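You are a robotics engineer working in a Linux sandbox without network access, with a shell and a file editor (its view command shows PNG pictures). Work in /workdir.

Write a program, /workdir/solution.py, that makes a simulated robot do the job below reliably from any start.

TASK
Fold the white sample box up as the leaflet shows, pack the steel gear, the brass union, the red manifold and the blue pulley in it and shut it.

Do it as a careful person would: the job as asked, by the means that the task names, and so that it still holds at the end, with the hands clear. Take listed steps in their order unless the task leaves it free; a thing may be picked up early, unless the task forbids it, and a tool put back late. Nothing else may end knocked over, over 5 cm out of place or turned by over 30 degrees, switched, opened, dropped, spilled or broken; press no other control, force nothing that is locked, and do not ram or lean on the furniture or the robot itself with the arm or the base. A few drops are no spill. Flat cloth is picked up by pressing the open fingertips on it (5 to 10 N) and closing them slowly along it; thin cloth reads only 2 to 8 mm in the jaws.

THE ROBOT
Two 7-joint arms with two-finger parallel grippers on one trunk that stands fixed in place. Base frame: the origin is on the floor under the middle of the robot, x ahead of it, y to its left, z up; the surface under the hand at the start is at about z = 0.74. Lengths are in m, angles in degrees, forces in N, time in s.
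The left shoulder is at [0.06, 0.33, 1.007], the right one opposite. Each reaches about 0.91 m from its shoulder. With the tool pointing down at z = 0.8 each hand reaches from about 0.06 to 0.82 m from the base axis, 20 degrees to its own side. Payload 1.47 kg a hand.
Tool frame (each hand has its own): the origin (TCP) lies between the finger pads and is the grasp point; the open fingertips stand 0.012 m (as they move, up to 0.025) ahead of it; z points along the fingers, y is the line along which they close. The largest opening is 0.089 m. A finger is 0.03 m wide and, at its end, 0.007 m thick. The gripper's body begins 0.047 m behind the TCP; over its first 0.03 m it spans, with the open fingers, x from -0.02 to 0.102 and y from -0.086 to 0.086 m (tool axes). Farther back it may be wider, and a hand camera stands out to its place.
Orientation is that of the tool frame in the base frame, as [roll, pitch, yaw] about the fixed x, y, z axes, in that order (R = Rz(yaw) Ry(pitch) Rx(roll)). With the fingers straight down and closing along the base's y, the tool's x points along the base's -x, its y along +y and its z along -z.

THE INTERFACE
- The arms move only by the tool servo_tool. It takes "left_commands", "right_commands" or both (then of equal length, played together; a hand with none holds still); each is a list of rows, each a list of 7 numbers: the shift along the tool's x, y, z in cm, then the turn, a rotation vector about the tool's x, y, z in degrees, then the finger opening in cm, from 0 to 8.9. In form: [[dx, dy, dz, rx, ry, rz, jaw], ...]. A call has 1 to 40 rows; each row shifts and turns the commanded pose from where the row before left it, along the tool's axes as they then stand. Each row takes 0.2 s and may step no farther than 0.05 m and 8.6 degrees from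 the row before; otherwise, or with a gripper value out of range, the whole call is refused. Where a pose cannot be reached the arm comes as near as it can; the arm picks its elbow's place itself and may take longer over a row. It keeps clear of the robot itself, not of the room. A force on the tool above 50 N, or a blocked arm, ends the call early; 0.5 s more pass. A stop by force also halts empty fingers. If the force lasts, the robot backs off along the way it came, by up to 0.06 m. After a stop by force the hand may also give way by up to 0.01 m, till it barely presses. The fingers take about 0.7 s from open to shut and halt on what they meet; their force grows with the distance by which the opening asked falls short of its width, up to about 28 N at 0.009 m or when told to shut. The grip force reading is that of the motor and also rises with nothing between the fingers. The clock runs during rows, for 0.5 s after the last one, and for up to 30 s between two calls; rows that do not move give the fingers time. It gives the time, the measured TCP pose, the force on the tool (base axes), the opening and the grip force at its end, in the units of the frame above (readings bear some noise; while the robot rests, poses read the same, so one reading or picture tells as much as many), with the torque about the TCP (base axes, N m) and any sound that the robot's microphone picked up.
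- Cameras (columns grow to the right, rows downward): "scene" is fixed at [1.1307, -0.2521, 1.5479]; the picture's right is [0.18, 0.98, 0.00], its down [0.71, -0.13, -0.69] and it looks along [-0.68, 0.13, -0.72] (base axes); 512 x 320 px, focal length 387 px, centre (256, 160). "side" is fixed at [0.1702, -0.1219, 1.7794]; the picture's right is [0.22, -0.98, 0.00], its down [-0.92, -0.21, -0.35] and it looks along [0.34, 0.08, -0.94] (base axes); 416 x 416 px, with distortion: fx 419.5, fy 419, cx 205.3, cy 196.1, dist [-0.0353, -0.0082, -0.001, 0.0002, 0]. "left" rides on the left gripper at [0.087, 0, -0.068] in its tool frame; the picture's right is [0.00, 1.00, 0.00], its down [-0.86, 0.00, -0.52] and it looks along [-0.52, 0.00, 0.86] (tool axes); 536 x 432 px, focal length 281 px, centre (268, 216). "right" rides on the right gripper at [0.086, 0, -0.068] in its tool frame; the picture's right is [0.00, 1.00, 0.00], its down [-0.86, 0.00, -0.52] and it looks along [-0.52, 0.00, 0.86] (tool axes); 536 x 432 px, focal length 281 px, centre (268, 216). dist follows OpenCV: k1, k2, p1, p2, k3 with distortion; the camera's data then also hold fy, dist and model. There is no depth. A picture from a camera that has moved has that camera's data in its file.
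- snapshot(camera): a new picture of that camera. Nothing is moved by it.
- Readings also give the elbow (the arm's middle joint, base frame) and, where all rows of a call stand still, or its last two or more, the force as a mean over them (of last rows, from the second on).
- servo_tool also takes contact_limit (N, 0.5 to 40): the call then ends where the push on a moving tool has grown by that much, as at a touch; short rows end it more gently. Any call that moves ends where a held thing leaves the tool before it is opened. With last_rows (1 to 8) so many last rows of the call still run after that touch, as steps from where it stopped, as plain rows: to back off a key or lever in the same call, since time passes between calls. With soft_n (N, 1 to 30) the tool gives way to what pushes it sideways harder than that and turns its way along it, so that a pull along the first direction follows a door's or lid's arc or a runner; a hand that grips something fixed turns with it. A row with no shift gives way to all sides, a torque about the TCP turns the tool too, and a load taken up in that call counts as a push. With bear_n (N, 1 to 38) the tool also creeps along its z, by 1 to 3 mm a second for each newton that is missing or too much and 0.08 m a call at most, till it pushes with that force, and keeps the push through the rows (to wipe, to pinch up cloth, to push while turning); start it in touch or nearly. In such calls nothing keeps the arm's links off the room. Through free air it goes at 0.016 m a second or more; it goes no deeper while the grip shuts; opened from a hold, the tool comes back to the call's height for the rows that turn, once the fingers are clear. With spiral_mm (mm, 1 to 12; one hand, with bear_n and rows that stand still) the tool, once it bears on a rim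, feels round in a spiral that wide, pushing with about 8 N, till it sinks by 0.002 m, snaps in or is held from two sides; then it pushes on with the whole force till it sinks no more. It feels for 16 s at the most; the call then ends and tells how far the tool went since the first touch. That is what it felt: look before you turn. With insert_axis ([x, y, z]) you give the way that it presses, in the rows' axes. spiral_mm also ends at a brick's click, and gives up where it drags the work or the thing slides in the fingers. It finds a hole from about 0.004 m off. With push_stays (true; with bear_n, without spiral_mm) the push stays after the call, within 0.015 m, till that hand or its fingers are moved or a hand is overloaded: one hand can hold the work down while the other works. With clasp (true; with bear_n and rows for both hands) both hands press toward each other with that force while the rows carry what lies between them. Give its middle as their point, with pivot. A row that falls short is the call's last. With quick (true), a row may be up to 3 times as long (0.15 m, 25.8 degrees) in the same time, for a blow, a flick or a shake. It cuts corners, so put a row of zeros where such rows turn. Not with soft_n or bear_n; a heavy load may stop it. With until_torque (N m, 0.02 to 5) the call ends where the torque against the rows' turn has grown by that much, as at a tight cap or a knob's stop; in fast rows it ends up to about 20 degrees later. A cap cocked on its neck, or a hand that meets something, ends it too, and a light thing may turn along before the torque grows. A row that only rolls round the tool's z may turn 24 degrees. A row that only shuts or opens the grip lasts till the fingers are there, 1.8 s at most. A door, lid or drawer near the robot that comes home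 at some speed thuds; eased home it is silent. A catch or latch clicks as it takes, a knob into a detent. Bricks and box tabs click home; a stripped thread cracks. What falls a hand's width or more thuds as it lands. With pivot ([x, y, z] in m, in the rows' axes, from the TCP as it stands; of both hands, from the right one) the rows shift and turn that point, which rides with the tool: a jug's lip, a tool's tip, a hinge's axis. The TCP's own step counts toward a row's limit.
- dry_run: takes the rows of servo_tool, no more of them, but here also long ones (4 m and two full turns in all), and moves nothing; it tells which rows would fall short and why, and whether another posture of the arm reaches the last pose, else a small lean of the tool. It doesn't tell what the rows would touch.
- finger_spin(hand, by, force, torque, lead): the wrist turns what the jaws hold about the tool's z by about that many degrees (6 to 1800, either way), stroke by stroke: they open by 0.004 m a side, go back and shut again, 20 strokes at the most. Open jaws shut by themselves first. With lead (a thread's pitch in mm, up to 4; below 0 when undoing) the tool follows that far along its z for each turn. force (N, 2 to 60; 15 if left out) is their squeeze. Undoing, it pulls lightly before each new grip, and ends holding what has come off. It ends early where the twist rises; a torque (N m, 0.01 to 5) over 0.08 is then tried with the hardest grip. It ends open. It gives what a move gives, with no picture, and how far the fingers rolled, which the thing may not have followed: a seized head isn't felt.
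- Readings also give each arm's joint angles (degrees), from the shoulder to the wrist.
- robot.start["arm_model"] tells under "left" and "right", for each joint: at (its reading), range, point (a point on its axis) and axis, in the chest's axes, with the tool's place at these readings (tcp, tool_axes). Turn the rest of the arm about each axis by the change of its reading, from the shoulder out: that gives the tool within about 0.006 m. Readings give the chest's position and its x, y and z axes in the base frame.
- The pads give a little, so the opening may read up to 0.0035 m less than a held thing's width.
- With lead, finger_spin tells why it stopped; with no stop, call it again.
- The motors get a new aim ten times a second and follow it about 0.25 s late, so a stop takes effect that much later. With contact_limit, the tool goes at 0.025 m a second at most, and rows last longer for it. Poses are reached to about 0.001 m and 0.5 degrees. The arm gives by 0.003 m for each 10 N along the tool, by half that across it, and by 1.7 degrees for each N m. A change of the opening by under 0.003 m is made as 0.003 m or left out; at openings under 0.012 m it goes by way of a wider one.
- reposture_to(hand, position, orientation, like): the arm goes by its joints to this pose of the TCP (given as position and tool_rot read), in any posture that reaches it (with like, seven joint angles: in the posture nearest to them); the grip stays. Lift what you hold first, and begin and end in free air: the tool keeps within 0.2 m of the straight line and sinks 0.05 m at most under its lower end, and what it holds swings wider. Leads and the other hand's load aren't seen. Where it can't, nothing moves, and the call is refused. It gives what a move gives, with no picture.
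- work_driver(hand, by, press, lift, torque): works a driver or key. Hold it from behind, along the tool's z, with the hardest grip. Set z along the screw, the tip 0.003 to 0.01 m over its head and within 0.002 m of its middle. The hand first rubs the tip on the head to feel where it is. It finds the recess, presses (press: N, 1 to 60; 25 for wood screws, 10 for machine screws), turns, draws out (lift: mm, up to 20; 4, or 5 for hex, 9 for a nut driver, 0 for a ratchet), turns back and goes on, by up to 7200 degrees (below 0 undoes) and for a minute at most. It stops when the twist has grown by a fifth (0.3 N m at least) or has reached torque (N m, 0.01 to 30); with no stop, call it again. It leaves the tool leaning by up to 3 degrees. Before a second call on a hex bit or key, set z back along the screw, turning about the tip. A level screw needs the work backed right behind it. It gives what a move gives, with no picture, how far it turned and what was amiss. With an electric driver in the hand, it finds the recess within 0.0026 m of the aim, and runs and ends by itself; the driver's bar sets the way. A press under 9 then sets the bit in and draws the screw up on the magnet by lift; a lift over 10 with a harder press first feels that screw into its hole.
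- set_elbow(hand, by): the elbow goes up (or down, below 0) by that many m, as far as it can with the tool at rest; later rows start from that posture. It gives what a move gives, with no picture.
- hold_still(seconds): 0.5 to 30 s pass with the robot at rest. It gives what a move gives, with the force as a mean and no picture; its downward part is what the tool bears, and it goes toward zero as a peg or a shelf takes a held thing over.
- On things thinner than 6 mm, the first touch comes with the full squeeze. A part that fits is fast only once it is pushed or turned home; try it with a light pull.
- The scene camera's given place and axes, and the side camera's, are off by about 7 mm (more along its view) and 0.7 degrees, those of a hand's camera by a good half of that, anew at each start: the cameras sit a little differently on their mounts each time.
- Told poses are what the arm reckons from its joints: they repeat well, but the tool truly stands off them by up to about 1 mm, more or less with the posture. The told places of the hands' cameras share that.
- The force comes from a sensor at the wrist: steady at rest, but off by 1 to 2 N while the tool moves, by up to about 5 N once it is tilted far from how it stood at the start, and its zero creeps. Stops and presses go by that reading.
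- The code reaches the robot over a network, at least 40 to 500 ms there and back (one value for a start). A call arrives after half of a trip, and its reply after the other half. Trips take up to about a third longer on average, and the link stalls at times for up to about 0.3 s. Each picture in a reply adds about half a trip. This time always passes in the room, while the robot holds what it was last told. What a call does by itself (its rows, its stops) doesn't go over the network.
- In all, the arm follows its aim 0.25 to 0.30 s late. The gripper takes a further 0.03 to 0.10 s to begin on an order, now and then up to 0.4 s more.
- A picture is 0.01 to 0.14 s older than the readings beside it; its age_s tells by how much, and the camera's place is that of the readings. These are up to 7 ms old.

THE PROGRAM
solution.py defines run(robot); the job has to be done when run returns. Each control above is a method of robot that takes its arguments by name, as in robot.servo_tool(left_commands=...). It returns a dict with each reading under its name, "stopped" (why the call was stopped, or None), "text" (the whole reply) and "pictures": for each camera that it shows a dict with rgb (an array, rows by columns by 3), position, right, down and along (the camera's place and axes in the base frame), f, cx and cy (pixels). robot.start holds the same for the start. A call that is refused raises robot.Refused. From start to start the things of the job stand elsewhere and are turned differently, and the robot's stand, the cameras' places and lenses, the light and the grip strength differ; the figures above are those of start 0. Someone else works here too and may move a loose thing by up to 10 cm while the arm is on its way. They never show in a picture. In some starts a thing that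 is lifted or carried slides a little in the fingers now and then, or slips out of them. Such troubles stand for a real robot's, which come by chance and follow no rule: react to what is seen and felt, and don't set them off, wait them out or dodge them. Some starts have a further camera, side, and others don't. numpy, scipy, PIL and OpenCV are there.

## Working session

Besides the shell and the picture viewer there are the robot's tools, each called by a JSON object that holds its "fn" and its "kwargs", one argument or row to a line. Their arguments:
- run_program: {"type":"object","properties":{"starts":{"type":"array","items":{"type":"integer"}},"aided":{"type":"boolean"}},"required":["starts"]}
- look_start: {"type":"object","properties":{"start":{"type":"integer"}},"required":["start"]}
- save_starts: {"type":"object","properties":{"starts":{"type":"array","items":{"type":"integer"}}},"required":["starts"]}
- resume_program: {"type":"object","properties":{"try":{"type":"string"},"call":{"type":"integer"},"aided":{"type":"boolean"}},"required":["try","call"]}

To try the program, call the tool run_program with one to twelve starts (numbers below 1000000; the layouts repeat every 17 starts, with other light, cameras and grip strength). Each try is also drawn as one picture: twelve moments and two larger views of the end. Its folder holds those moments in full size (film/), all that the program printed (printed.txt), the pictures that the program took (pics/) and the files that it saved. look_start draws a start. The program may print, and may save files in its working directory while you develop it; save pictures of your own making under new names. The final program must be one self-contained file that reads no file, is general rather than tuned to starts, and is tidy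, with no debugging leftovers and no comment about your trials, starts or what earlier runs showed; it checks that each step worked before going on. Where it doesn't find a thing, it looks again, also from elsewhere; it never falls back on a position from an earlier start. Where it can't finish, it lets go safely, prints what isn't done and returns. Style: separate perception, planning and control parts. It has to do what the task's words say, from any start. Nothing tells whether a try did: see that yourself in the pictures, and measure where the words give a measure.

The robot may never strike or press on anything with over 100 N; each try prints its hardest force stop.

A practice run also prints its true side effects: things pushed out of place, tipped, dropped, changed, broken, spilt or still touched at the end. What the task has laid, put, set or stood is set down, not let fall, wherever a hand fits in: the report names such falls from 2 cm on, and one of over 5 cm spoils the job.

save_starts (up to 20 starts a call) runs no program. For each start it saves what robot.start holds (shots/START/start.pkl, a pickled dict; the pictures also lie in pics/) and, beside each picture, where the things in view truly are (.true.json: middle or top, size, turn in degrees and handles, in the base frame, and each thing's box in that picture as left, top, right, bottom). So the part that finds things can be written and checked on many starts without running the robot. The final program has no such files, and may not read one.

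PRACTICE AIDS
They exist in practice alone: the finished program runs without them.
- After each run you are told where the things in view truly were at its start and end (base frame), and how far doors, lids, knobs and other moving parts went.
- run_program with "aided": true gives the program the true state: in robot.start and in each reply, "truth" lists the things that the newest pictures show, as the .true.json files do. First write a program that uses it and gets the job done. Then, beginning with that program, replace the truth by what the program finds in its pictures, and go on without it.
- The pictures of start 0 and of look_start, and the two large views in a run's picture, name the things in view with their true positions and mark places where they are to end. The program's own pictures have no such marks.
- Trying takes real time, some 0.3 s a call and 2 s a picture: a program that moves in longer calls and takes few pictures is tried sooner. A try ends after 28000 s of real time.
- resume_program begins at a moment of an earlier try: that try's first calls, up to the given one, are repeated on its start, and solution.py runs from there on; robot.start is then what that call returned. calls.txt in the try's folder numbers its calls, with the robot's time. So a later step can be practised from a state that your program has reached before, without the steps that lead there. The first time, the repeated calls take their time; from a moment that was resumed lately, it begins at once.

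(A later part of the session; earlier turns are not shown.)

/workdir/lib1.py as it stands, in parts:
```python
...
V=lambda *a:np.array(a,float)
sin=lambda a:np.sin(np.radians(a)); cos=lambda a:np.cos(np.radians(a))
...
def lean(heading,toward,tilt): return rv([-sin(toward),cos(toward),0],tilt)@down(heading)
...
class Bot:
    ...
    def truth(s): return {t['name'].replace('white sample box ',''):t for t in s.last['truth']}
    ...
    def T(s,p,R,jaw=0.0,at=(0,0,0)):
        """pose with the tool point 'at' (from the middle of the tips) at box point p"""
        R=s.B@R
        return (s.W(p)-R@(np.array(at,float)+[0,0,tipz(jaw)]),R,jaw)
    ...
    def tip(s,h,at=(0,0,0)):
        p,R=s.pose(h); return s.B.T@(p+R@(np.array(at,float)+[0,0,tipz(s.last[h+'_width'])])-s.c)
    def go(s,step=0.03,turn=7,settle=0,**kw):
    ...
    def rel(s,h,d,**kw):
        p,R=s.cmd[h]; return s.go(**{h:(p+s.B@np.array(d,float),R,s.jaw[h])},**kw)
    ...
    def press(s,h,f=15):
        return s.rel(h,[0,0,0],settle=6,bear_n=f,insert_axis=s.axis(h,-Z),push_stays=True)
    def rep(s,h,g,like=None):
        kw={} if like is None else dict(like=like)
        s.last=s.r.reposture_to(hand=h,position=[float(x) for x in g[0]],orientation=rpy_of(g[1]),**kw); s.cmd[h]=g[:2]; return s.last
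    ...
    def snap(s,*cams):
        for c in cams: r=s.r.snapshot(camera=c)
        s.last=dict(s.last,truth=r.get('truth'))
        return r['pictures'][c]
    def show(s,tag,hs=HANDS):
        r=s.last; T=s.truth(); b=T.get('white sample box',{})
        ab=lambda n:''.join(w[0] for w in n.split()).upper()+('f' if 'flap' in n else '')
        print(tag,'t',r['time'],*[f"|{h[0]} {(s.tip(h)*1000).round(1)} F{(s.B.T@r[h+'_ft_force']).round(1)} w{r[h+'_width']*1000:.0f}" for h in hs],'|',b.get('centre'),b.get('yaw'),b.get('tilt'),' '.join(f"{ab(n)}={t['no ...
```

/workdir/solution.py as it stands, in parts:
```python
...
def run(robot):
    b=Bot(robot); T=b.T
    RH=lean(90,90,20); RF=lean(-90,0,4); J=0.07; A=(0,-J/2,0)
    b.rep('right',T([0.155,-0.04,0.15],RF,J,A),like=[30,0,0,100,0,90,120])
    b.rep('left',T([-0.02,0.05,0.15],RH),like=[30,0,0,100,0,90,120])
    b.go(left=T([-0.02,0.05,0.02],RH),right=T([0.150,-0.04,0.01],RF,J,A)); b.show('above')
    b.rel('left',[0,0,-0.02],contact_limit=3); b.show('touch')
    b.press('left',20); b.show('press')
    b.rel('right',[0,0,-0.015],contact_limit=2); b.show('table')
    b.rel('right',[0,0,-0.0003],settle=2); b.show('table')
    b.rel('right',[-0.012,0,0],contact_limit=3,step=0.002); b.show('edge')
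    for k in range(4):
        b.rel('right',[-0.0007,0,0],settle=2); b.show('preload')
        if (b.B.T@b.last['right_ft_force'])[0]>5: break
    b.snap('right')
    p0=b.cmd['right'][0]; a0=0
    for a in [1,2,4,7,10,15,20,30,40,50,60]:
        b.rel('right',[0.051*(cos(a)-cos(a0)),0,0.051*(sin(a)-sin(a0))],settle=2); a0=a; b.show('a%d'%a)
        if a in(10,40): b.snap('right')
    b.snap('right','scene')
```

View /workdir/tmp/m.png

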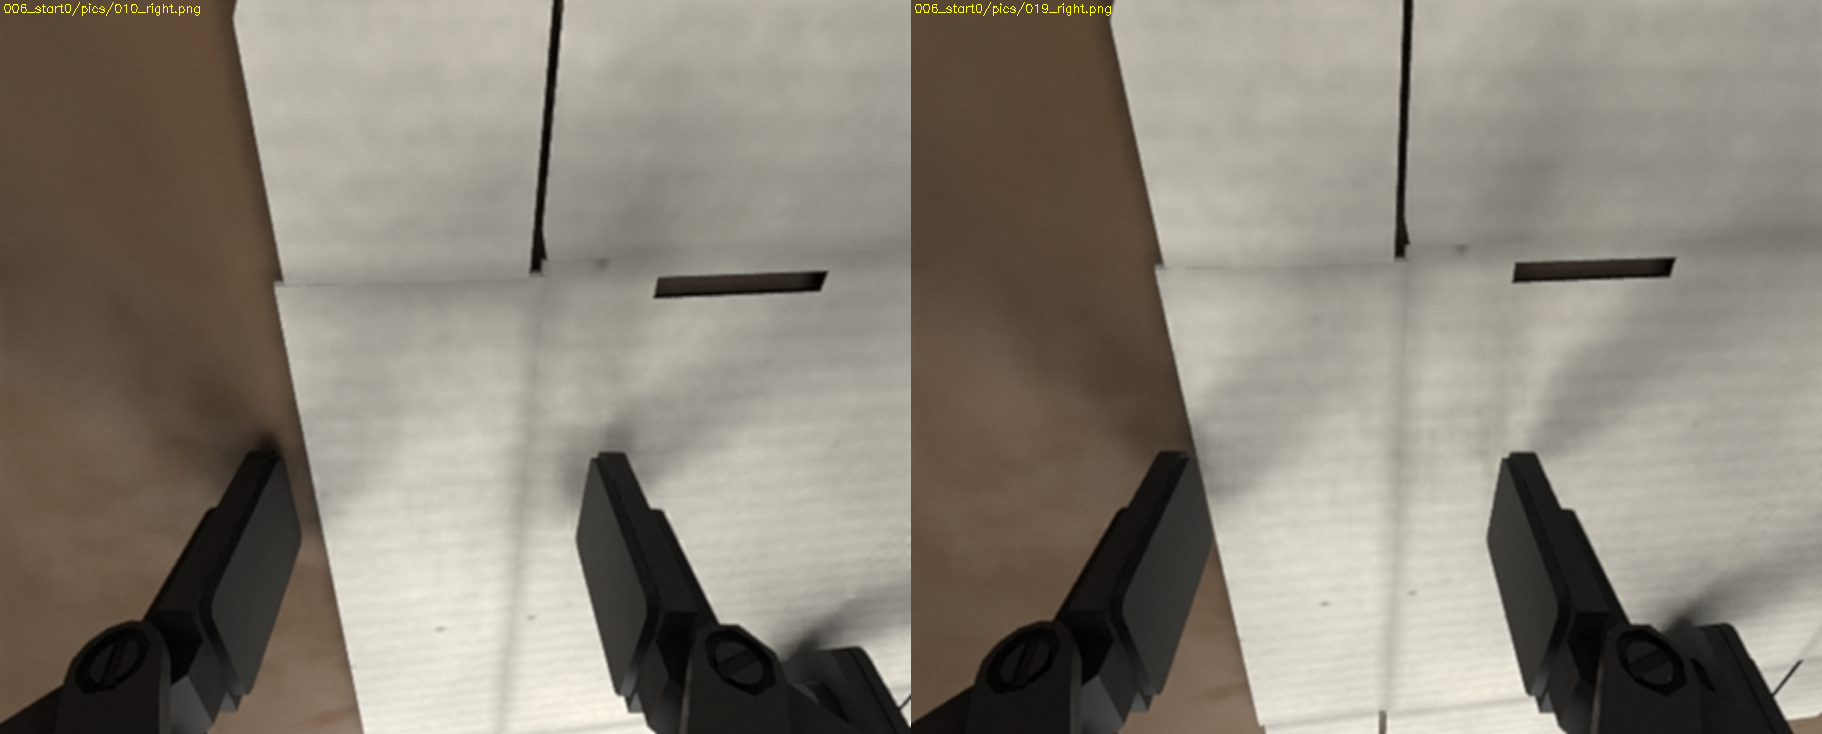

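{"fn": "run_program", "kwargs": {
  "starts": [0],
  "aided": true
}}

```text
start 0: the program ran to its end; ended at 40 s after 28 calls; force stops 0; side effects: sample box is still touched; picture: runs/007_start0/film.png
truly, at the start (base frame, m): white sample box middle [0.447, 0.0, 0.741], turned -10.0 degrees; steel gear middle [0.616, -0.354, 0.748], turned -10.0 degrees; white sample box inside top [0.447, 0.002, 0.743], turned -10.0 degrees; brass union middle [0.467, -0.336, 0.751], turned -12.0 degrees; red manifold middle [0.684, -0.426, 0.749], turned 4.0 degrees; blue pulley middle [0.608, -0.245, 0.749], turned -15.0 degrees; white sample box back wall middle [0.467, 0.121, 0.741], turned to -0.0 degrees (shut 90.0, open 0.0); white sample box right side middle [0.562, -0.02, 0.741], turned to 0.0 degrees (shut 90.0, open 0.0); white sample box left side middle [0.331, 0.02, 0.741], turned to 0.0 degrees (shut 90.0, open 0.0); white sample box front wall middle [0.426, -0.12, 0.741], turned to -0.0 degrees (shut 90.0, open 0.0); white sample box right back ear middle [0.583, 0.1, 0.741], turned to 0.0 degrees (shut 90.0, open 0.0); white sample box left back ear middle [0.352, 0.14, 0.741], turned to 0.0 degrees (shut 90.0, open 0.0); white sample box wall top middle [0.421, -0.149, 0.741], turned to -0.0 degrees (shut 90.0, open 0.0); white sample box right front ear middle [0.541, -0.14, 0.741], turned to -0.0 degrees (shut 90.0, open 0.0); white sample box left front ear middle [0.311, -0.1, 0.741], turned to -0.0 degrees (shut 90.0, open 0.0); white sample box inner wall middle [0.416, -0.177, 0.741], turned to -0.0 degrees (shut 90.0, open 0.0)
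truly, at the end (base frame, m): white sample box middle [0.449, -0.002, 0.741], turned -10.0 degrees; steel gear middle [0.616, -0.354, 0.748], turned -10.0 degrees; white sample box inside top [0.449, 0.0, 0.743], turned -10.0 degrees; brass union middle [0.467, -0.336, 0.751], turned -12.0 degrees; red manifold middle [0.684, -0.426, 0.749], turned 4.0 degrees; blue pulley middle [0.608, -0.245, 0.749], turned -15.0 degrees; white sample box back wall middle [0.471, 0.119, 0.741], turned to 0.0 degrees (shut 90.0, open 0.0); white sample box right side middle [0.564, -0.022, 0.742], turned to 0.2 degrees (shut 90.0, open 0.0); white sample box right front ear middle [0.542, -0.143, 0.742], turned to 0.0 degrees (shut 90.0, open 0.0); white sample box left side middle [0.334, 0.019, 0.742], turned to 0.0 degrees (shut 90.0, open 0.0); white sample box left back ear middle [0.356, 0.139, 0.742], turned to 0.0 degrees (shut 90.0, open 0.0); white sample box front wall middle [0.427, -0.122, 0.742], turned to -0.0 degrees (shut 90.0, open 0.0); white sample box wall top middle [0.422, -0.15, 0.742], turned to 0.0 degrees (shut 90.0, open 0.0); white sample box right back ear middle [0.586, 0.097, 0.742], turned to 0.0 degrees (shut 90.0, open 0.0); white sample box inner wall middle [0.417, -0.178, 0.742], turned to -0.0 degrees (shut 90.0, open 0.0); white sample box lid middle [0.492, 0.234, 0.742], turned to -0.0 degrees (shut 90.0, open 0.0)
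truly, parts that move: white sample box back wall turns from 90 (shut) to 0 (open) degrees: -0 at the start, -0 to -0 on the way, 0 at the end; white sample box right side turns from 90 (shut) to 0 (open) degrees: 0 at the start, 0 to 6.1 on the way, 0.2 at the end; white sample box left side turns from 90 (shut) to 0 (open) degrees: 0 at the start, 0 to 0 on the way, 0 at the end; white sample box front wall turns from 90 (shut) to 0 (open) degrees: -0 at the start, -0 to -0 on the way, -0 at the end; white sample box right back ear turns from 90 (shut) to 0 (open) degrees: 0 at the start, 0 to 0 on the way, 0 at the end; white sample box left back ear turns from 90 (shut) to 0 (open) degrees: 0 at the start, 0 to 0 on the way, 0 at the end; white sample box wall top turns from 90 (shut) to 0 (open) degrees: -0 at the start, -0 to -0 on the way, 0 at the end; white sample box right front ear turns from 90 (shut) to 0 (open) degrees: -0 at the start, -0 to -0 on the way, 0 at the end
, 0.741] -10.0 0  STOP stopped in row 1 (right hand): the force on the tool changed by as muc
table t 16.6 |l [-18.6  49.7   7.8] F[-6.2  2.4 19.8] w0 |r [115.  -40.5   2.7] F[-0.1  0.2  0.2] w70 | [0.449, -0.001, 0.741] -10.0 0  
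edge t 18.4 |l [-18.4  49.6   7.8] F[-5.9  2.2 19.8] w0 |r [109.5 -40.6   3.1] F[ 1.1 -0.1  0.2] w70 | [0.449, -0.001, 0.741] -10.0 0  STOP stopped in row 6 (right hand): the force on the tool changed by as muc
preload t 19.7 |l [-18.4  49.6   7.8] F[-5.8  2.2 19.6] w0 |r [109.5 -40.7   3.1] F[ 1.2 -0.2  0.1] w70 | [0.449, -0.001, 0.741] -10.0 0  
preload t 21.0 |l [-18.3  49.5   7.8] F[-5.5  2.3 19.5] w0 |r [109.3 -40.8   2.8] F[2.7 0.2 0. ] w70 | [0.449, -0.001, 0.741] -10.0 0  
preload t 22.4 |l [-18.2  49.5   7.8] F[-5.7  2.  19.7] w0 |r [109.2 -40.9   3.3] F[ 4.2 -0.4 -0.6] w70 | [0.449, -0.001, 0.741] -10.0 0 RS=1 
preload t 23.7 |l [-18.2  49.5   7.8] F[-5.6  2.  19.4] w0 |r [109.2 -40.9   3.1] F[ 4.1 -0.8  0.3] w70 | [0.449, -0.001, 0.741] -10.0 0 RS=1 
a1 t 25.2 |l [-18.2  49.5   7.7] F[-5.5  1.9 19.5] w0 |r [109.1 -41.    3.5] F[ 4.5 -0.4 -0.7] w70 | [0.449, -0.001, 0.741] -10.0 0 RS=1 
a2 t 26.6 |l [-18.2  49.5   7.7] F[-5.5  1.9 19.6] w0 |r [109.1 -41.2   4.4] F[ 4.5 -0.3 -1. ] w70 | [0.449, -0.001, 0.741] -10.0 0 RS=2 
a4 t 27.9 |l [-18.2  49.5   7.7] F[-5.5  1.9 19.5] w0 |r [109.1 -41.3   5.5] F[ 4.6 -0.4 -1.2] w70 | [0.449, -0.001, 0.741] -10.0 0 RS=3 
a7 t 29.2 |l [-18.2  49.4   7.7] F[-5.3  1.8 19.3] w0 |r [108.7 -41.7   8. ] F[ 4.9 -0.2 -1.7] w70 | [0.449, -0.001, 0.741] -10.0 0 RS=6 
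a10 t 30.6 |l [-18.3  49.2   7.7] F[-5.   1.5 18.9] w0 |r [105.7 -40.6  10.9] F[-0.2  0.1 -0.1] w70 | [0.449, -0.001, 0.741] -10.0 0  
a15 t 32.2 |l [-18.2  49.2   7.7] F[-5.   1.5 19. ] w0 |r [104.8 -40.5  15.6] F[-0.1 -0.  -0.1] w70 | [0.449, -0.001, 0.741] -10.0 0  
a20 t 33.5 |l [-18.1  49.2   7.7] F[-4.7  1.3 19. ] w0 |r [103.1 -40.5  19.9] F[ 0.1  0.1 -0.4] w70 | [0.449, -0.001, 0.741] -10.0 0  
a30 t 34.8 |l [-17.9  49.2   7.7] F[-4.7  1.2 18.7] w0 |r [ 99.6 -40.5  28.2] F[ 0.1  0.  -0.2] w70 | [0.449, -0.001, 0.741] -10.0 0  
a40 t 36.1 |l [-17.8  49.2   7.7] F[-4.9  1.1 18.8] w0 |r [ 94.5 -40.5  35.1] F[ 0.1  0.  -0.2] w70 | [0.449, -0.001, 0.741] -10.0 0  
a50 t 37.8 |l [-17.8  49.2   7.7] F[-5.7  1.1 20.8] w0 |r [ 88.5 -40.4  40.9] F[ 0.1  0.  -0.2] w70 | [0.449, -0.001, 0.741] -10.0 0  
a60 t 39.2 |l [-17.7  49.1   7.7] F[-5.5  1.  21. ] w0 |r [ 81.2 -40.7  46.5] F[ 0.1  0.2 -0.1] w70 | [0.449, -0.002, 0.741] -10.0 0
```

```bash
cd /workdir && cat > exp.py <<'EOF'
def run(robot):
    b=Bot(robot); T=b.T
    RH=lean(90,90,20); RF=lean(-90,0,4); J=0.07; A=(0,-J/2,0)
    b.rep('right',T([0.155,-0.04,0.15],RF,J,A),like=[30,0,0,100,0,90,120])
    b.rep('left',T([-0.02,0.05,0.15],RH),like=[30,0,0,100,0,90,120])
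    b.go(left=T([-0.02,0.05,0.02],RH),right=T([0.150,-0.04,0.01],RF,J,A))
    b.rel('left',[0,0,-0.02],contact_limit=3)
    b.press('left',28); b.show('press')
    b.rel('right',[0,0,-0.015],contact_limit=2)
    b.rel('right',[0,0,-0.0003],settle=2)
    b.rel('right',[-0.012,0,0],contact_limit=3,step=0.002); b.show('edge')
    pre=0
    for k in range(8):
        b.rel('right',[-0.0015,0,0],settle=2); b.show('preload'); pre+=0.0015
        if (b.B.T@b.last['right_ft_force'])[0]>11: break
    p0=b.cmd['right'][0]; a0=0; L=0.051-pre
    for a in [3,6,9,12,16,20,25,30,40,50,60]:
        b.rel('right',[L*(cos(a)-cos(a0)),0,L*(sin(a)-sin(a0))],settle=2); a0=a; b.show('a%d'%a)
    b.snap('right')
    b.rel('right',[0.03,0,0.02],settle=2); b.show('free')
    b.snap('right','scene')
EOF
cat lib1.py exp.py > solution.py
```

```text
(no output)
```

{"fn": "run_program", "kwargs": {
  "starts": [0],
  "aided": true
}}

```text
start 0: the program ran to its end; ended at 46 s after 31 calls; force stops 0; side effects: sample box is still touched; picture: runs/008_start0/film.png
truly, at the start (base frame, m): white sample box middle [0.447, 0.0, 0.741], turned -10.0 degrees; steel gear middle [0.616, -0.354, 0.748], turned -10.0 degrees; white sample box inside top [0.447, 0.002, 0.743], turned -10.0 degrees; brass union middle [0.467, -0.336, 0.751], turned -12.0 degrees; red manifold middle [0.684, -0.426, 0.749], turned 4.0 degrees; blue pulley middle [0.608, -0.245, 0.749], turned -15.0 degrees; white sample box back wall middle [0.467, 0.121, 0.741], turned to -0.0 degrees (shut 90.0, open 0.0); white sample box right side middle [0.562, -0.02, 0.741], turned to 0.0 degrees (shut 90.0, open 0.0); white sample box left side middle [0.331, 0.02, 0.741], turned to 0.0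 degrees (shut 90.0, open 0.0); white sample box front wall middle [0.426, -0.12, 0.741], turned to -0.0 degrees (shut 90.0, open 0.0); white sample box right back ear middle [0.583, 0.1, 0.741], turned to 0.0 degrees (shut 90.0, open 0.0); white sample box left back ear middle [0.352, 0.14, 0.741], turned to 0.0 degrees (shut 90.0, open 0.0); white sample box wall top middle [0.421, -0.149, 0.741], turned to -0.0 degrees (shut 90.0, open 0.0); white sample box right front ear middle [0.541, -0.14, 0.741], turned to -0.0 degrees (shut 90.0, open 0.0); white sample box left front ear middle [0.311, -0.1, 0.741], turned to -0.0 degrees (shut 90.0, open 0.0); white sample box inner wall middle [0.416, -0.177, 0.741], turned to -0.0 degrees (shut 90.0, open 0.0)
truly, at the end (base frame, m): white sample box middle [0.447, -0.002, 0.741], turned -11.0 degrees; steel gear middle [0.616, -0.354, 0.748], turned -10.0 degrees; white sample box inside top [0.447, 0.0, 0.743], turned -11.0 degrees; brass union middle [0.467, -0.336, 0.751], turned -12.0 degrees; red manifold middle [0.684, -0.426, 0.749], turned 4.0 degrees; blue pulley middle [0.608, -0.245, 0.749], turned -15.0 degrees; white sample box back wall middle [0.471, 0.118, 0.741], turned to 0.0 degrees (shut 90.0, open 0.0); white sample box right side middle [0.562, -0.025, 0.742], turned to 0.6 degrees (shut 90.0, open 0.0); white sample box right front ear middle [0.537, -0.145, 0.742], turned to 0.0 degrees (shut 90.0, open 0.0); white sample box left side middle [0.332, 0.022, 0.742], turned to 0.0 degrees (shut 90.0, open 0.0); white sample box left back ear middle [0.357, 0.141, 0.742], turned to 0.0 degrees (shut 90.0, open 0.0); white sample box right back ear middle [0.586, 0.094, 0.742], turned to 0.0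 degrees (shut 90.0, open 0.0); white sample box front wall middle [0.423, -0.122, 0.742], turned to 0.0 degrees (shut 90.0, open 0.0); white sample box wall top middle [0.417, -0.15, 0.742], turned to -0.0 degrees (shut 90.0, open 0.0); white sample box lid middle [0.495, 0.233, 0.742], turned to -0.0 degrees (shut 90.0, open 0.0); white sample box inner wall middle [0.411, -0.178, 0.742], turned to -0.0 degrees (shut 90.0, open 0.0)
truly, parts that move: white sample box back wall turns from 90 (shut) to 0 (open) degrees: -0 at the start, -0 to -0 on the way, 0 at the end; white sample box right side turns from 90 (shut) to 0 (open) degrees: 0 at the start, 0 to 16 on the way, 0.6 at the end; white sample box left side turns from 90 (shut) to 0 (open) degrees: 0 at the start, 0 to 0 on the way, 0 at the end; white sample box front wall turns from 90 (shut) to 0 (open) degrees: -0 at the start, -0 to -0 on the way, 0 at the end; white sample box right back ear turns from 90 (shut) to 0 (open) degrees: 0 at the start, 0 to 0 on the way, 0 at the end; white sample box left back ear turns from 90 (shut) to 0 (open) degrees: 0 at the start, 0 to 0 on the way, 0 at the end; white sample box wall top turns from 90 (shut) to 0 (open) degrees: -0 at the start, -0 to -0 on the way, -0 at the end; white sample box right front ear turns from 90 (shut) to 0 (open) degrees: -0 at the start, -0 to -0 on the way, 0 at the end
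   7.7] F[-8.7  2.7 27.6] w0 |r [108.8 -41.2   3.8] F[ 7.6  0.2 -0.6] w71 | [0.449, -0.001, 0.741] -10.0 0 RS=2 
preload t 23.9 |l [-17.5  49.5   7.7] F[-8.7  2.8 28. ] w0 |r [108.3 -41.6   3.6] F[ 8.4  0.  -0.3] w71 | [0.449, -0.001, 0.741] -10.0 0 RS=2 
preload t 25.2 |l [-17.7  49.3   7.7] F[-8.8  2.4 28. ] w0 |r [107.7 -42.3   4.3] F[ 9.1 -0.4 -0.5] w71 | [0.448, -0.001, 0.741] -10.0 0 RS=2 
preload t 26.5 |l [-17.7  49.1   7.6] F[-8.7  2.4 28.1] w0 |r [107.1 -42.7   4.3] F[10.6 -1.  -0.5] w72 | [0.448, -0.001, 0.741] -10.0 0 RS=2 
preload t 27.8 |l [-17.9  49.    7.6] F[-9.2  2.2 27.9] w0 |r [106.3 -43.7   4.5] F[10.7 -1.8 -0.1] w72 | [0.447, -0.002, 0.741] -11.0 0 RS=2 
preload t 29.2 |l [-18.   49.    7.6] F[-9.3  2.2 28.2] w0 |r [105.9 -44.    4.5] F[11.8 -1.6 -0.5] w72 | [0.447, -0.002, 0.741] -11.0 0 RS=3 
a3 t 30.5 |l [-18.1  49.    7.6] F[-9.1  2.4 28. ] w0 |r [105.4 -44.2   6.4] F[12.1 -2.8 -0.7] w72 | [0.447, -0.001, 0.741] -11.0 0 RS=5 
a6 t 31.9 |l [-18.1  49.1   7.6] F[-9.5  2.3 28.2] w0 |r [105.  -44.2   8. ] F[12.  -2.6 -1.1] w72 | [0.447, -0.001, 0.741] -11.0 0 RS=7 
a9 t 33.3 |l [-18.3  49.1   7.6] F[-9.6  2.2 28.2] w0 |r [104.6 -44.6   9.6] F[12.1 -2.5 -1. ] w72 | [0.447, -0.001, 0.741] -11.0 0 RS=8 
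a12 t 34.6 |l [-18.3  49.2   7.5] F[-9.6  2.1 28.5] w0 |r [104.1 -44.6  12.1] F[12.1 -2.5 -1.3] w72 | [0.447, -0.001, 0.741] -11.0 0 RS=11 
a16 t 36.0 |l [-18.3  49.2   7.5] F[-9.7  2.3 28.4] w0 |r [103.3 -44.9  13.4] F[11.3 -2.5 -1.8] w72 | [0.446, -0.001, 0.741] -11.0 0 RS=13 
a20 t 37.3 |l [-18.3  49.2   7.5] F[-10.2   2.4  28.5] w0 |r [102.5 -45.1  16.5] F[11.6 -2.5 -2.1] w72 | [0.446, -0.001, 0.741] -11.0 0 RS=16 
a25 t 38.6 |l [-18.2  49.2   7.5] F[-9.7  2.5 28.1] w0 |r [ 93.8 -40.1  18.2] F[-0.1  0.1 -0.2] w70 | [0.446, -0.001, 0.741] -11.0 0 RS=1 
a30 t 39.9 |l [-18.   49.    7.5] F[-8.9  2.2 27.7] w0 |r [ 92.4 -40.5  21.3] F[-0.   0.2 -0.3] w70 | [0.446, -0.002, 0.741] -11.0 0 RS=1 
a40 t 41.2 |l [-17.9  49.1   7.5] F[-8.8  2.1 27.6] w0 |r [ 88.1 -41.   27.4] F[ 0.1  0.  -0.4] w70 | [0.447, -0.002, 0.741] -11.0 0 RS=1 
a50 t 42.6 |l [-17.7  49.    7.5] F[-8.5  2.1 27.4] w0 |r [ 83.2 -40.5  31.7] F[ 0.1  0.  -0.3] w70 | [0.447, -0.002, 0.741] -11.0 0 RS=1 
a60 t 43.9 |l [-17.7  48.9   7.6] F[-8.3  1.9 27.2] w0 |r [ 78.  -40.9  35.7] F[ 0.   0.  -0.2] w70 | [0.447, -0.002, 0.741] -11.0 0 RS=1 
free t 45.7 |l [-17.5  48.8   7.6] F[-7.8  1.7 27.1] w0 |r [108.1 -40.6  56.5] F[-0.1  0.2 -0.2] w70 | [0.447, -0.002, 0.741] -11.0 0 RS=1
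```

```bash
cd /workdir && cat > exp.py <<'EOF'
def run(robot):
    b=Bot(robot); T=b.T
    RH=lean(90,90,20); RF=lean(0,-90,4); J=0.05; A=(0,J/2,0)
    b.rep('right',T([0.113,-0.16,0.15],RF,J,A),like=[30,0,0,100,0,90,30])
    b.rep('left',T([0.0,0.03,0.15],RH),like=[30,0,0,100,0,90,120])
    b.go(left=T([0.0,0.03,0.02],RH),right=T([0.113,-0.16,0.01],RF,J,A))
    b.rel('left',[0,0,-0.02],contact_limit=3)
    b.press('left',25); b.show('press')
    b.rel('right',[0,0,-0.015],contact_limit=2)
    b.rel('right',[0,0,-0.0003],settle=2)
    b.rel('right',[0,0.012,0],contact_limit=3,step=0.002); b.show('edge')
    pre=0
    for k in range(8):
        b.rel('right',[0,0.001,0],settle=2); b.show('preload'); pre+=0.001
        if (b.B.T@b.last['right_ft_force'])[1]<-7: break
    p0=b.cmd['right'][0]; a0=0; L=0.059-pre
    for a in [5,10,15,20,25,30,35,40,50,60,70,80,90]:
        b.rel('right',[0,-L*(cos(a)-cos(a0)),L*(sin(a)-sin(a0))],settle=2); a0=a; b.show('a%d'%a)
    b.snap('right')
    b.rel('right',[0.0,-0.02,0.03],settle=2); b.show('free')
    b.last=robot.hold_still(seconds=10); b.show('later')
    b.snap('right','scene')
EOF
cat lib1.py exp.py > solution.py
```

```text
(no output)
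```

{"fn": "run_program", "kwargs": {
  "starts": [0],
  "aided": true
}}

```text
start 0: the program ran to its end; ended at 60 s after 34 calls; force stops 0; side effects: sample box is still touched; picture: runs/009_start0/film.png
truly, at the start (base frame, m): white sample box middle [0.447, 0.0, 0.741], turned -10.0 degrees; steel gear middle [0.616, -0.354, 0.748], turned -10.0 degrees; white sample box inside top [0.447, 0.002, 0.743], turned -10.0 degrees; brass union middle [0.467, -0.336, 0.751], turned -12.0 degrees; red manifold middle [0.684, -0.426, 0.749], turned 4.0 degrees; blue pulley middle [0.608, -0.245, 0.749], turned -15.0 degrees; white sample box back wall middle [0.467, 0.121, 0.741], turned to -0.0 degrees (shut 90.0, open 0.0); white sample box right side middle [0.562, -0.02, 0.741], turned to 0.0 degrees (shut 90.0, open 0.0); white sample box left side middle [0.331, 0.02, 0.741], turned to 0.0 degrees (shut 90.0, open 0.0); white sample box front wall middle [0.426, -0.12, 0.741], turned to -0.0 degrees (shut 90.0, open 0.0); white sample box right back ear middle [0.583, 0.1, 0.741], turned to 0.0 degrees (shut 90.0, open 0.0); white sample box left back ear middle [0.352, 0.14, 0.741], turned to 0.0 degrees (shut 90.0, open 0.0); white sample box wall top middle [0.421, -0.149, 0.741], turned to -0.0 degrees (shut 90.0, open 0.0); white sample box right front ear middle [0.541, -0.14, 0.741], turned to -0.0 degrees (shut 90.0, open 0.0); white sample box left front ear middle [0.311, -0.1, 0.741], turned to -0.0 degrees (shut 90.0, open 0.0); white sample box inner wall middle [0.416, -0.177, 0.741], turned to -0.0 degrees (shut 90.0, open 0.0)
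truly, at the end (base frame, m): white sample box middle [0.451, -0.001, 0.741], turned -10.0 degrees; steel gear middle [0.616, -0.354, 0.748], turned -10.0 degrees; white sample box inside top [0.451, 0.001, 0.743], turned -10.0 degrees; brass union middle [0.467, -0.336, 0.751], turned -12.0 degrees; red manifold middle [0.684, -0.426, 0.749], turned 4.0 degrees; blue pulley middle [0.608, -0.245, 0.749], turned -15.0 degrees; white sample box right front ear middle [0.547, -0.133, 0.762], turned to 44.1 degrees (shut 90.0, open 0.0); white sample box back wall middle [0.472, 0.119, 0.741], turned to 0.0 degrees (shut 90.0, open 0.0); white sample box left side middle [0.336, 0.019, 0.742], turned to 0.0 degrees (shut 90.0, open 0.0); white sample box right side middle [0.567, -0.021, 0.741], turned to 0.0 degrees (shut 90.0, open 0.0); white sample box left back ear middle [0.356, 0.139, 0.742], turned to 0.0 degrees (shut 90.0, open 0.0); white sample box right back ear middle [0.587, 0.099, 0.742], turned to 0.1 degrees (shut 90.0, open 0.0); white sample box front wall middle [0.431, -0.122, 0.742], turned to 0.0 degrees (shut 90.0, open 0.0); white sample box wall top middle [0.426, -0.15, 0.742], turned to -0.0 degrees (shut 90.0, open 0.0); white sample box inner wall middle [0.421, -0.178, 0.742], turned to -0.0 degrees (shut 90.0, open 0.0); white sample box left front ear middle [0.315, -0.102, 0.742], turned to 0.0 degrees (shut 90.0, open 0.0)
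truly, parts that move: white sample box back wall turns from 90 (shut) to 0 (open) degrees: -0 at the start, -0 to -0 on the way, 0 at the end; white sample box right side turns from 90 (shut) to 0 (open) degrees: 0 at the start, 0 to 0.1 on the way, 0 at the end; white sample box left side turns from 90 (shut) to 0 (open) degrees: 0 at the start, 0 to 0 on the way, 0 at the end; white sample box front wall turns from 90 (shut) to 0 (open) degrees: -0 at the start, -0 to -0 on the way, 0 at the end; white sample box right back ear turns from 90 (shut) to 0 (open) degrees: 0 at the start, 0 to 0.1 on the way, 0.1 at the end; white sample box left back ear turns from 90 (shut) to 0 (open) degrees: 0 at the start, 0 to 0 on the way, 0 at the end; white sample box wall top turns from 90 (shut) to 0 (open) degrees: -0 at the start, -0 to -0 on the way, -0 at the end; white sample box right front ear turns from 90 (shut) to 0 (open) degrees: -0 at the start, -0 to 84.4 on the way, 44.1 at the end
0  
preload t 26.3 |l [ 3.  29.2  7.9] F[-5.5  1.8 23.3] w0 |r [ 112.8 -129.2    1.7] F[ 0.6 -1.7  2.3] w50 | [0.45, -0.001, 0.741] -10.0 0  
preload t 27.7 |l [ 3.1 29.2  7.9] F[-6.3  2.  25.1] w0 |r [ 113.1 -129.     1.6] F[ 0.4 -3.7  2.7] w50 | [0.45, -0.001, 0.741] -10.0 0  
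preload t 29.0 |l [ 3.1 29.2  7.9] F[-6.4  2.  24.8] w0 |r [ 113.1 -128.9    1.5] F[ 0.2 -4.9  3.4] w50 | [0.45, -0.001, 0.741] -10.0 0  
a5 t 30.4 |l [ 3.2 29.2  7.9] F[-6.4  2.2 25.1] w0 |r [ 112.8 -128.7    4.8] F[ 1.6 -4.4 -0.1] w50 | [0.45, -0.001, 0.741] -10.0 0 RFE=3 
a10 t 31.7 |l [ 3.3 29.3  7.9] F[-6.3  2.3 25. ] w0 |r [ 112.7 -128.5    9.2] F[ 1.7 -3.9 -0.2] w50 | [0.45, -0.001, 0.741] -10.0 0 RFE=7 
a15 t 33.0 |l [ 3.3 29.3  7.9] F[-6.2  2.4 25.1] w0 |r [ 112.7 -127.4   13.3] F[ 1.2 -4.2  0. ] w50 | [0.45, -0.001, 0.741] -10.0 0 RFE=11 
a20 t 34.3 |l [ 3.4 29.3  7.9] F[-6.3  2.2 24.7] w0 |r [ 112.9 -126.5   17.5] F[ 0.2 -4.1  0.2] w50 | [0.45, -0.001, 0.741] -10.0 0 RFE=15 
a25 t 35.6 |l [ 3.5 29.6  8.1] F[-6.   2.1 25. ] w0 |r [ 113.  -124.7   22.3] F[ 1.2 -4.6  0.5] w50 | [0.45, -0.001, 0.741] -10.0 0 RFE=20 
a30 t 37.0 |l [ 3.5 29.6  8.1] F[-5.9  2.2 24.5] w0 |r [ 112.7 -123.    25.9] F[ 0.7 -4.7  1.1] w50 | [0.45, -0.001, 0.741] -10.0 0 RFE=24 
a35 t 38.4 |l [ 3.6 29.7  8.1] F[-5.8  2.3 24.6] w0 |r [ 113.1 -121.    30.2] F[ 0.4 -5.8  2.2] w51 | [0.45, -0.001, 0.741] -10.0 0 RFE=28 
a40 t 39.7 |l [ 3.7 29.8  8. ] F[-5.6  2.3 24.6] w0 |r [ 113.3 -118.3   33.7] F[ 0.2 -5.9  2.7] w51 | [0.45, -0.001, 0.741] -10.0 0 RFE=33 
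a50 t 41.0 |l [ 3.8 29.9  8. ] F[-5.4  2.3 24.3] w0 |r [ 113.4 -112.3   41.3] F[-0.9 -6.6  4.7] w51 | [0.45, -0.001, 0.741] -10.0 0 RFE=42 
a60 t 42.4 |l [ 4. 30.  8.] F[-5.4  2.3 24.3] w0 |r [ 114.2 -104.9   48. ] F[-0.6 -6.7  6.7] w51 | [0.451, -0.001, 0.741] -10.0 0 RFE=51 
a70 t 43.7 |l [ 4. 30.  8.] F[-4.8  2.5 24. ] w0 |r [114.2 -96.   54. ] F[-1.8 -6.6 10. ] w51 | [0.451, -0.001, 0.741] -10.0 0 RFE=61 
a80 t 45.0 |l [ 4. 30.  8.] F[-4.8  2.3 24. ] w0 |r [114.3 -86.2  58.5] F[-3.3 -5.7 13.5] w51 | [0.451, -0.001, 0.741] -10.0 0 RFE=71 
a90 t 46.5 |l [ 3.9 29.8  7.6] F[-5.5  2.4 24.6] w0 |r [112.6 -75.5  51.7] F[-0.2 -0.4 -0.2] w50 | [0.451, -0.001, 0.741] -10.0 0 RFE=84 
free t 48.3 |l [ 3.9 29.8  7.6] F[-5.   2.5 24.4] w0 |r [113.2 -95.7  81.6] F[ 0.2  0.1 -0.1] w50 | [0.451, -0.001, 0.741] -10.0 0 RFE=44 
later t 58.9 |l [ 4.4 29.6  7.7] F[-4.1  2.1 24.1] w0 |r [113.  -95.6  81.8] F[ 0.1  0.1 -0.2] w50 | [0.451, -0.001, 0.741] -10.0 0 RFE=44
```

```bash
cd /workdir && cat > tools/last.sh <<'EOF'
#!/bin/bash
d=$(ls -d /workdir/runs/* | sort | tail -${1:-1} | head -1); echo $d; cut -c1-${2:-230} $d/printed.txt
EOF
chmod +x tools/last.sh; tools/last.sh | head -14
```

```text
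/workdir/runs/009_start0
press t 14.1 |l [ 2.1 29.6  7.7] F[-7.5  2.4 24.2] w0 |r [ 113.  -135.8   12.1] F[0.1 0.2 0.1] w50 | [0.449, -0.001, 0.741] -10.0 0  
edge t 18.4 |l [ 2.4 29.5  7.8] F[-6.8  2.1 23.9] w0 |r [ 112.9 -134.5    1.8] F[ 0.   0.  -0.2] w50 | [0.449, -0.001, 0.741] -10.0 0  STOP stopped in row 3 (right hand): the force on the tool changed by as muc
preload t 19.7 |l [ 2.5 29.4  7.8] F[-6.5  2.1 23.7] w0 |r [ 113.2 -133.5    1.8] F[ 0.6 -0.6  1.4] w50 | [0.449, -0.001, 0.741] -10.0 0  
preload t 21.0 |l [ 2.6 29.4  7.8] F[-6.1  2.1 23.6] w0 |r [ 113.  -132.7    1.7] F[ 0.4 -1.2  2.1] w50 | [0.449, -0.001, 0.741] -10.0 0  
preload t 22.4 |l [ 2.7 29.4  7.8] F[-6.1  1.7 23.2] w0 |r [ 112.6 -131.9    1.6] F[ 0.4 -1.2  2.3] w50 | [0.449, -0.001, 0.741] -10.0 0  
preload t 23.7 |l [ 2.9 29.2  7.9] F[-6.1  1.7 23.4] w0 |r [ 112.9 -130.4    1.8] F[ 0.9 -1.   2.1] w50 | [0.449, -0.001, 0.741] -10.0 0  
preload t 25.0 |l [ 3.  29.2  7.9] F[-6.   1.7 23.3] w0 |r [ 112.9 -129.7    1.7] F[ 0.2 -1.5  2.4] w50 | [0.45, -0.001, 0.741] -10.0 0  
preload t 26.3 |l [ 3.  29.2  7.9] F[-5.5  1.8 23.3] w0 |r [ 112.8 -129.2    1.7] F[ 0.6 -1.7  2.3] w50 | [0.45, -0.001, 0.741] -10.0 0  
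preload t 27.7 |l [ 3.1 29.2  7.9] F[-6.3  2.  25.1] w0 |r [ 113.1 -129.     1.6] F[ 0.4 -3.7  2.7] w50 | [0.45, -0.001, 0.741] -10.0 0  
preload t 29.0 |l [ 3.1 29.2  7.9] F[-6.4  2.  24.8] w0 |r [ 113.1 -128.9    1.5] F[ 0.2 -4.9  3.4] w50 | [0.45, -0.001, 0.741] -10.0 0  
a5 t 30.4 |l [ 3.2 29.2  7.9] F[-6.4  2.2 25.1] w0 |r [ 112.8 -128.7    4.8] F[ 1.6 -4.4 -0.1] w50 | [0.45, -0.001, 0.741] -10.0 0 RFE=3 
a10 t 31.7 |l [ 3.3 29.3  7.9] F[-6.3  2.3 25. ] w0 |r [ 112.7 -128.5    9.2] F[ 1.7 -3.9 -0.2] w50 | [0.45, -0.001, 0.741] -10.0 0 RFE=7 
a15 t 33.0 |l [ 3.3 29.3  7.9] F[-6.2  2.4 25.1] w0 |r [ 112.7 -127.4   13.3] F[ 1.2 -4.2  0. ] w50 | [0.45, -0.001, 0.741] -10.0 0 RFE=11 
```

```bash
cd /workdir && cat > exp.py <<'EOF'
def F(b,h): return b.B.T@b.last[h+'_ft_force']
def run(robot):
    b=Bot(robot); T=b.T
    RH=lean(90,135,25); RF=lean(-90,0,4); J=0.05; A=(0,-J/2,0)
    b.rep('right',T([0.155,-0.0,0.15],RF,J,A),like=[30,0,0,100,0,90,120])
    b.rep('left',T([-0.05,0.02,0.15],RH),like=[30,0,0,100,0,90,120])
    b.go(left=T([-0.05,0.02,0.02],RH),right=T([0.150,-0.0,0.01],RF,J,A))
    b.rel('left',[0,0,-0.02],contact_limit=3)
    b.press('left',30); b.show('press')
    b.rel('right',[0,0,-0.015],contact_limit=2)
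    b.rel('right',[0,0,-0.0003],settle=2)
    b.rel('right',[-0.012,0,0],contact_limit=4,step=0.004); b.show('edge')
    e0=b.tip('right',A); print(e0)
    hinge=e0-[0.051,0,0]
    pre=0.004
    for a in [0,0,0,5,10,15,20,30,40,50,60,70]:
        u=V(cos(a),0,sin(a)); n=V(-sin(a),0,cos(a))
        f=F(b,'right'); t=b.tip('right',A)-hinge; along=f@t/np.linalg.norm(t)
        pre+=np.clip((16-along)*0.0005,-0.003,0.003)
        b.go(right=T(hinge+(0.051-pre)*u+0.002*n*min(1,a/15),RF,J,A),settle=2,step=0.004); b.show('a%d'%a)
        f=F(b,'right'); th=b.truth()['right side']['now']; print('    pre',round(pre,4),'along',round(f@V(cos(th),0,sin(th)),1),'perp',round(-f@V(-sin(th),0,cos(th)),1))
    b.snap('right')
    b.rel('right',[0.0,0,0.025],settle=2); b.show('free')
    b.rel('right',[0.06,0,0.0],settle=2); b.show('free')
    b.snap('right','scene')
EOF
cat lib1.py exp.py > solution.py
```

```text
(no output)
```

{"fn": "run_program", "kwargs": {
  "starts": [0],
  "aided": true
}}

```text
start 0: the program ran to its end; ended at 40 s after 25 calls; force stops 0; side effects: sample box is still touched; picture: runs/010_start0/film.png
truly, at the start (base frame, m): white sample box middle [0.447, 0.0, 0.741], turned -10.0 degrees; steel gear middle [0.616, -0.354, 0.748], turned -10.0 degrees; white sample box inside top [0.447, 0.002, 0.743], turned -10.0 degrees; brass union middle [0.467, -0.336, 0.751], turned -12.0 degrees; red manifold middle [0.684, -0.426, 0.749], turned 4.0 degrees; blue pulley middle [0.608, -0.245, 0.749], turned -15.0 degrees; white sample box back wall middle [0.467, 0.121, 0.741], turned to -0.0 degrees (shut 90.0, open 0.0); white sample box right side middle [0.562, -0.02, 0.741], turned to 0.0 degrees (shut 90.0, open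 0.0); white sample box left side middle [0.331, 0.02, 0.741], turned to 0.0 degrees (shut 90.0, open 0.0); white sample box front wall middle [0.426, -0.12, 0.741], turned to -0.0 degrees (shut 90.0, open 0.0); white sample box right back ear middle [0.583, 0.1, 0.741], turned to 0.0 degrees (shut 90.0, open 0.0); white sample box left back ear middle [0.352, 0.14, 0.741], turned to 0.0 degrees (shut 90.0, open 0.0); white sample box wall top middle [0.421, -0.149, 0.741], turned to -0.0 degrees (shut 90.0, open 0.0); white sample box right front ear middle [0.541, -0.14, 0.741], turned to -0.0 degrees (shut 90.0, open 0.0); white sample box left front ear middle [0.311, -0.1, 0.741], turned to -0.0 degrees (shut 90.0, open 0.0); white sample box inner wall middle [0.416, -0.177, 0.741], turned to -0.0 degrees (shut 90.0, open 0.0)
truly, at the end (base frame, m): white sample box middle [0.447, -0.003, 0.741], turned -11.0 degrees; steel gear middle [0.616, -0.354, 0.748], turned -10.0 degrees; white sample box inside top [0.448, -0.001, 0.743], turned -11.0 degrees; brass union middle [0.467, -0.336, 0.751], turned -12.0 degrees; red manifold middle [0.684, -0.426, 0.749], turned 4.0 degrees; blue pulley middle [0.608, -0.245, 0.749], turned -15.0 degrees; white sample box left side middle [0.332, 0.019, 0.742], turned to 0.0 degrees (shut 90.0, open 0.0); white sample box right side middle [0.559, -0.023, 0.754], turned to 28.4 degrees (shut 90.0, open 0.0); white sample box left back ear middle [0.355, 0.138, 0.742], turned to 0.0 degrees (shut 90.0, open 0.0); white sample box back wall middle [0.47, 0.118, 0.741], turned to 0.0 degrees (shut 90.0, open 0.0); white sample box right back ear middle [0.582, 0.096, 0.754], turned to 0.0 degrees (shut 90.0, open 0.0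); white sample box right front ear middle [0.537, -0.144, 0.754], turned to 0.0 degrees (shut 90.0, open 0.0); white sample box front wall middle [0.425, -0.123, 0.742], turned to 0.0 degrees (shut 90.0, open 0.0); white sample box left front ear middle [0.31, -0.102, 0.742], turned to 0.0 degrees (shut 90.0, open 0.0); white sample box wall top middle [0.42, -0.151, 0.742], turned to -0.0 degrees (shut 90.0, open 0.0); white sample box inner wall middle [0.415, -0.179, 0.742], turned to -0.0 degrees (shut 90.0, open 0.0)
truly, parts that move: white sample box back wall turns from 90 (shut) to 0 (open) degrees: -0 at the start, -0 to -0 on the way, 0 at the end; white sample box right side turns from 90 (shut) to 0 (open) degrees: 0 at the start, 0 to 59 on the way, 28.4 at the end; white sample box left side turns from 90 (shut) to 0 (open) degrees: 0 at the start, 0 to 0 on the way, 0 at the end; white sample box front wall turns from 90 (shut) to 0 (open) degrees: -0 at the start, -0 to -0 on the way, 0 at the end; white sample box right back ear turns from 90 (shut) to 0 (open) degrees: 0 at the start, 0 to 0 on the way, 0 at the end; white sample box left back ear turns from 90 (shut) to 0 (open) degrees: 0 at the start, 0 to 0 on the way, 0 at the end; white sample box wall top turns from 90 (shut) to 0 (open) degrees: -0 at the start, -0 to -0 on the way, -0 at the end; white sample box right front ear turns from 90 (shut) to 0 (open) degrees: -0 at the start, -0 to -0 on the way, 0 at the end
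 0  STOP stopped in row 4 (right hand): the force on the tool changed by as muc
[ 0.144  -0.0008 -0.0001]
a0 t 19.7 |l [-48.9  19.9   7.3] F[-9.5  4.  29.4] w0 |r [118.3  -0.7   3.1] F[ 9.3  1.3 -0.9] w51 | [0.448, -0.001, 0.741] -10.0 0 RS=2 
    pre 0.007 along 9.3 perp 1.2
a0 t 21.1 |l [-49.2  19.8   7.3] F[-9.9  4.  29.6] w0 |r [117.3  -1.2   4. ] F[12.6  1.1 -0.6] w52 | [0.448, -0.002, 0.741] -10.0 0 RS=3 
    pre 0.01 along 12.5 perp 1.3
a0 t 22.4 |l [-49.5  19.6   7.3] F[-10.    3.5  29.5] w0 |r [117.   -2.1   4.8] F[13.7  1.  -0.5] w52 | [0.448, -0.002, 0.741] -10.0 0 RS=4 
    pre 0.0117 along 13.7 perp 1.5
a5 t 23.9 |l [-49.6  19.5   7.3] F[-10.2   3.7  30. ] w0 |r [116.2  -2.8   8.4] F[14.   0.7 -0.9] w52 | [0.447, -0.002, 0.741] -10.0 0 RS=8 
    pre 0.0129 along 13.7 perp 2.9
a10 t 25.4 |l [-49.7  19.4   7.3] F[-10.5   3.4  30. ] w0 |r [115.1  -3.2  11.9] F[15.3 -0.1 -1.1] w52 | [0.447, -0.002, 0.741] -10.0 0 RS=12 
    pre 0.0141 along 14.8 perp 4.3
a15 t 26.7 |l [-49.4  18.8   7. ] F[-10.6   3.2  30. ] w0 |r [113.8  -3.4  15.9] F[15.7 -0.4 -0.8] w52 | [0.447, -0.002, 0.741] -10.0 0 RS=17 
    pre 0.0148 along 14.8 perp 5.3
a20 t 28.1 |l [-49.5  18.8   7. ] F[-10.7   3.3  29.8] w0 |r [112.5  -3.4  19.6] F[15.6 -0.6  0.6] w52 | [0.447, -0.002, 0.741] -10.0 0 RS=22 
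    pre 0.0154 along 14.8 perp 5.2
a30 t 29.6 |l [-49.5  18.8   7. ] F[-10.6   3.2  30.1] w0 |r [109.4  -3.4  25.8] F[15.1 -1.4  2.6] w52 | [0.447, -0.002, 0.741] -11.0 0 RS=29 
    pre 0.0161 along 14.4 perp 5.1
a40 t 31.2 |l [-49.5  18.8   7. ] F[-10.5   3.1  29.8] w0 |r [105.1  -3.3  32.1] F[14.8 -1.8  5. ] w52 | [0.447, -0.002, 0.741] -11.0 0 RS=38 
    pre 0.0169 along 14.8 perp 5.1
a50 t 32.7 |l [-49.5  18.8   7. ] F[-10.5   3.2  29.7] w0 |r [101.3  -3.2  36.7] F[14.1 -2.6  7. ] w52 | [0.447, -0.002, 0.741] -11.0 0 RS=44 
    pre 0.0176 along 14.9 perp 4.8
a60 t 34.2 |l [-49.6  18.8   7. ] F[-10.6   3.3  29.7] w0 |r [95.9 -3.2 41.3] F[13.7 -3.7  9.9] w52 | [0.447, -0.002, 0.741] -10.0 0 RS=52 
    pre 0.0182 along 16.2 perp 4.8
a70 t 35.8 |l [-49.6  18.8   7. ] F[-10.6   3.3  29.7] w0 |r [91.2 -3.1 44.5] F[12.6 -4.9 12.1] w52 | [0.447, -0.002, 0.741] -10.0 0 RS=59 
    pre 0.0181 along 16.9 perp 4.6
free t 37.9 |l [-49.4  18.7   7. ] F[-10.1   2.9  29.2] w0 |r [77.   0.5 58. ] F[-0.1  0.1 -0.1] w50 | [0.447, -0.002, 0.741] -10.0 0 RS=28 
free t 39.6 |l [-49.1  18.7   7. ] F[-9.7  2.9 29. ] w0 |r [137.3  -0.   57.4] F[-0.1  0.1 -0.2] w50 | [0.447, -0.003, 0.741] -11.0 0 RS=28
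```

```bash
cd /workdir; tools/last.sh | head -12
```

```text
/workdir/runs/010_start0
press t 13.7 |l [-49.5  20.2   7.3] F[-10.4   4.7  29.7] w0 |r [124.8   0.1  12.1] F[-0.1  0.1  0.1] w50 | [0.448, -0.001, 0.741] -10.0 0  
edge t 18.1 |l [-48.9  19.9   7.3] F[-8.9  3.8 28.8] w0 |r [119.1  -0.8   1.6] F[1.1 0.4 0.5] w50 | [0.448, -0.001, 0.741] -10.0 0  STOP stopped in row 4 (right hand): the force on the tool changed by as muc
[ 0.144  -0.0008 -0.0001]
a0 t 19.7 |l [-48.9  19.9   7.3] F[-9.5  4.  29.4] w0 |r [118.3  -0.7   3.1] F[ 9.3  1.3 -0.9] w51 | [0.448, -0.001, 0.741] -10.0 0 RS=2 
    pre 0.007 along 9.3 perp 1.2
a0 t 21.1 |l [-49.2  19.8   7.3] F[-9.9  4.  29.6] w0 |r [117.3  -1.2   4. ] F[12.6  1.1 -0.6] w52 | [0.448, -0.002, 0.741] -10.0 0 RS=3 
    pre 0.01 along 12.5 perp 1.3
a0 t 22.4 |l [-49.5  19.6   7.3] F[-10.    3.5  29.5] w0 |r [117.   -2.1   4.8] F[13.7  1.  -0.5] w52 | [0.448, -0.002, 0.741] -10.0 0 RS=4 
    pre 0.0117 along 13.7 perp 1.5
a5 t 23.9 |l [-49.6  19.5   7.3] F[-10.2   3.7  30. ] w0 |r [116.2  -2.8   8.4] F[14.   0.7 -0.9] w52 | [0.447, -0.002, 0.741] -10.0 0 RS=8 
    pre 0.0129 along 13.7 perp 2.9
```

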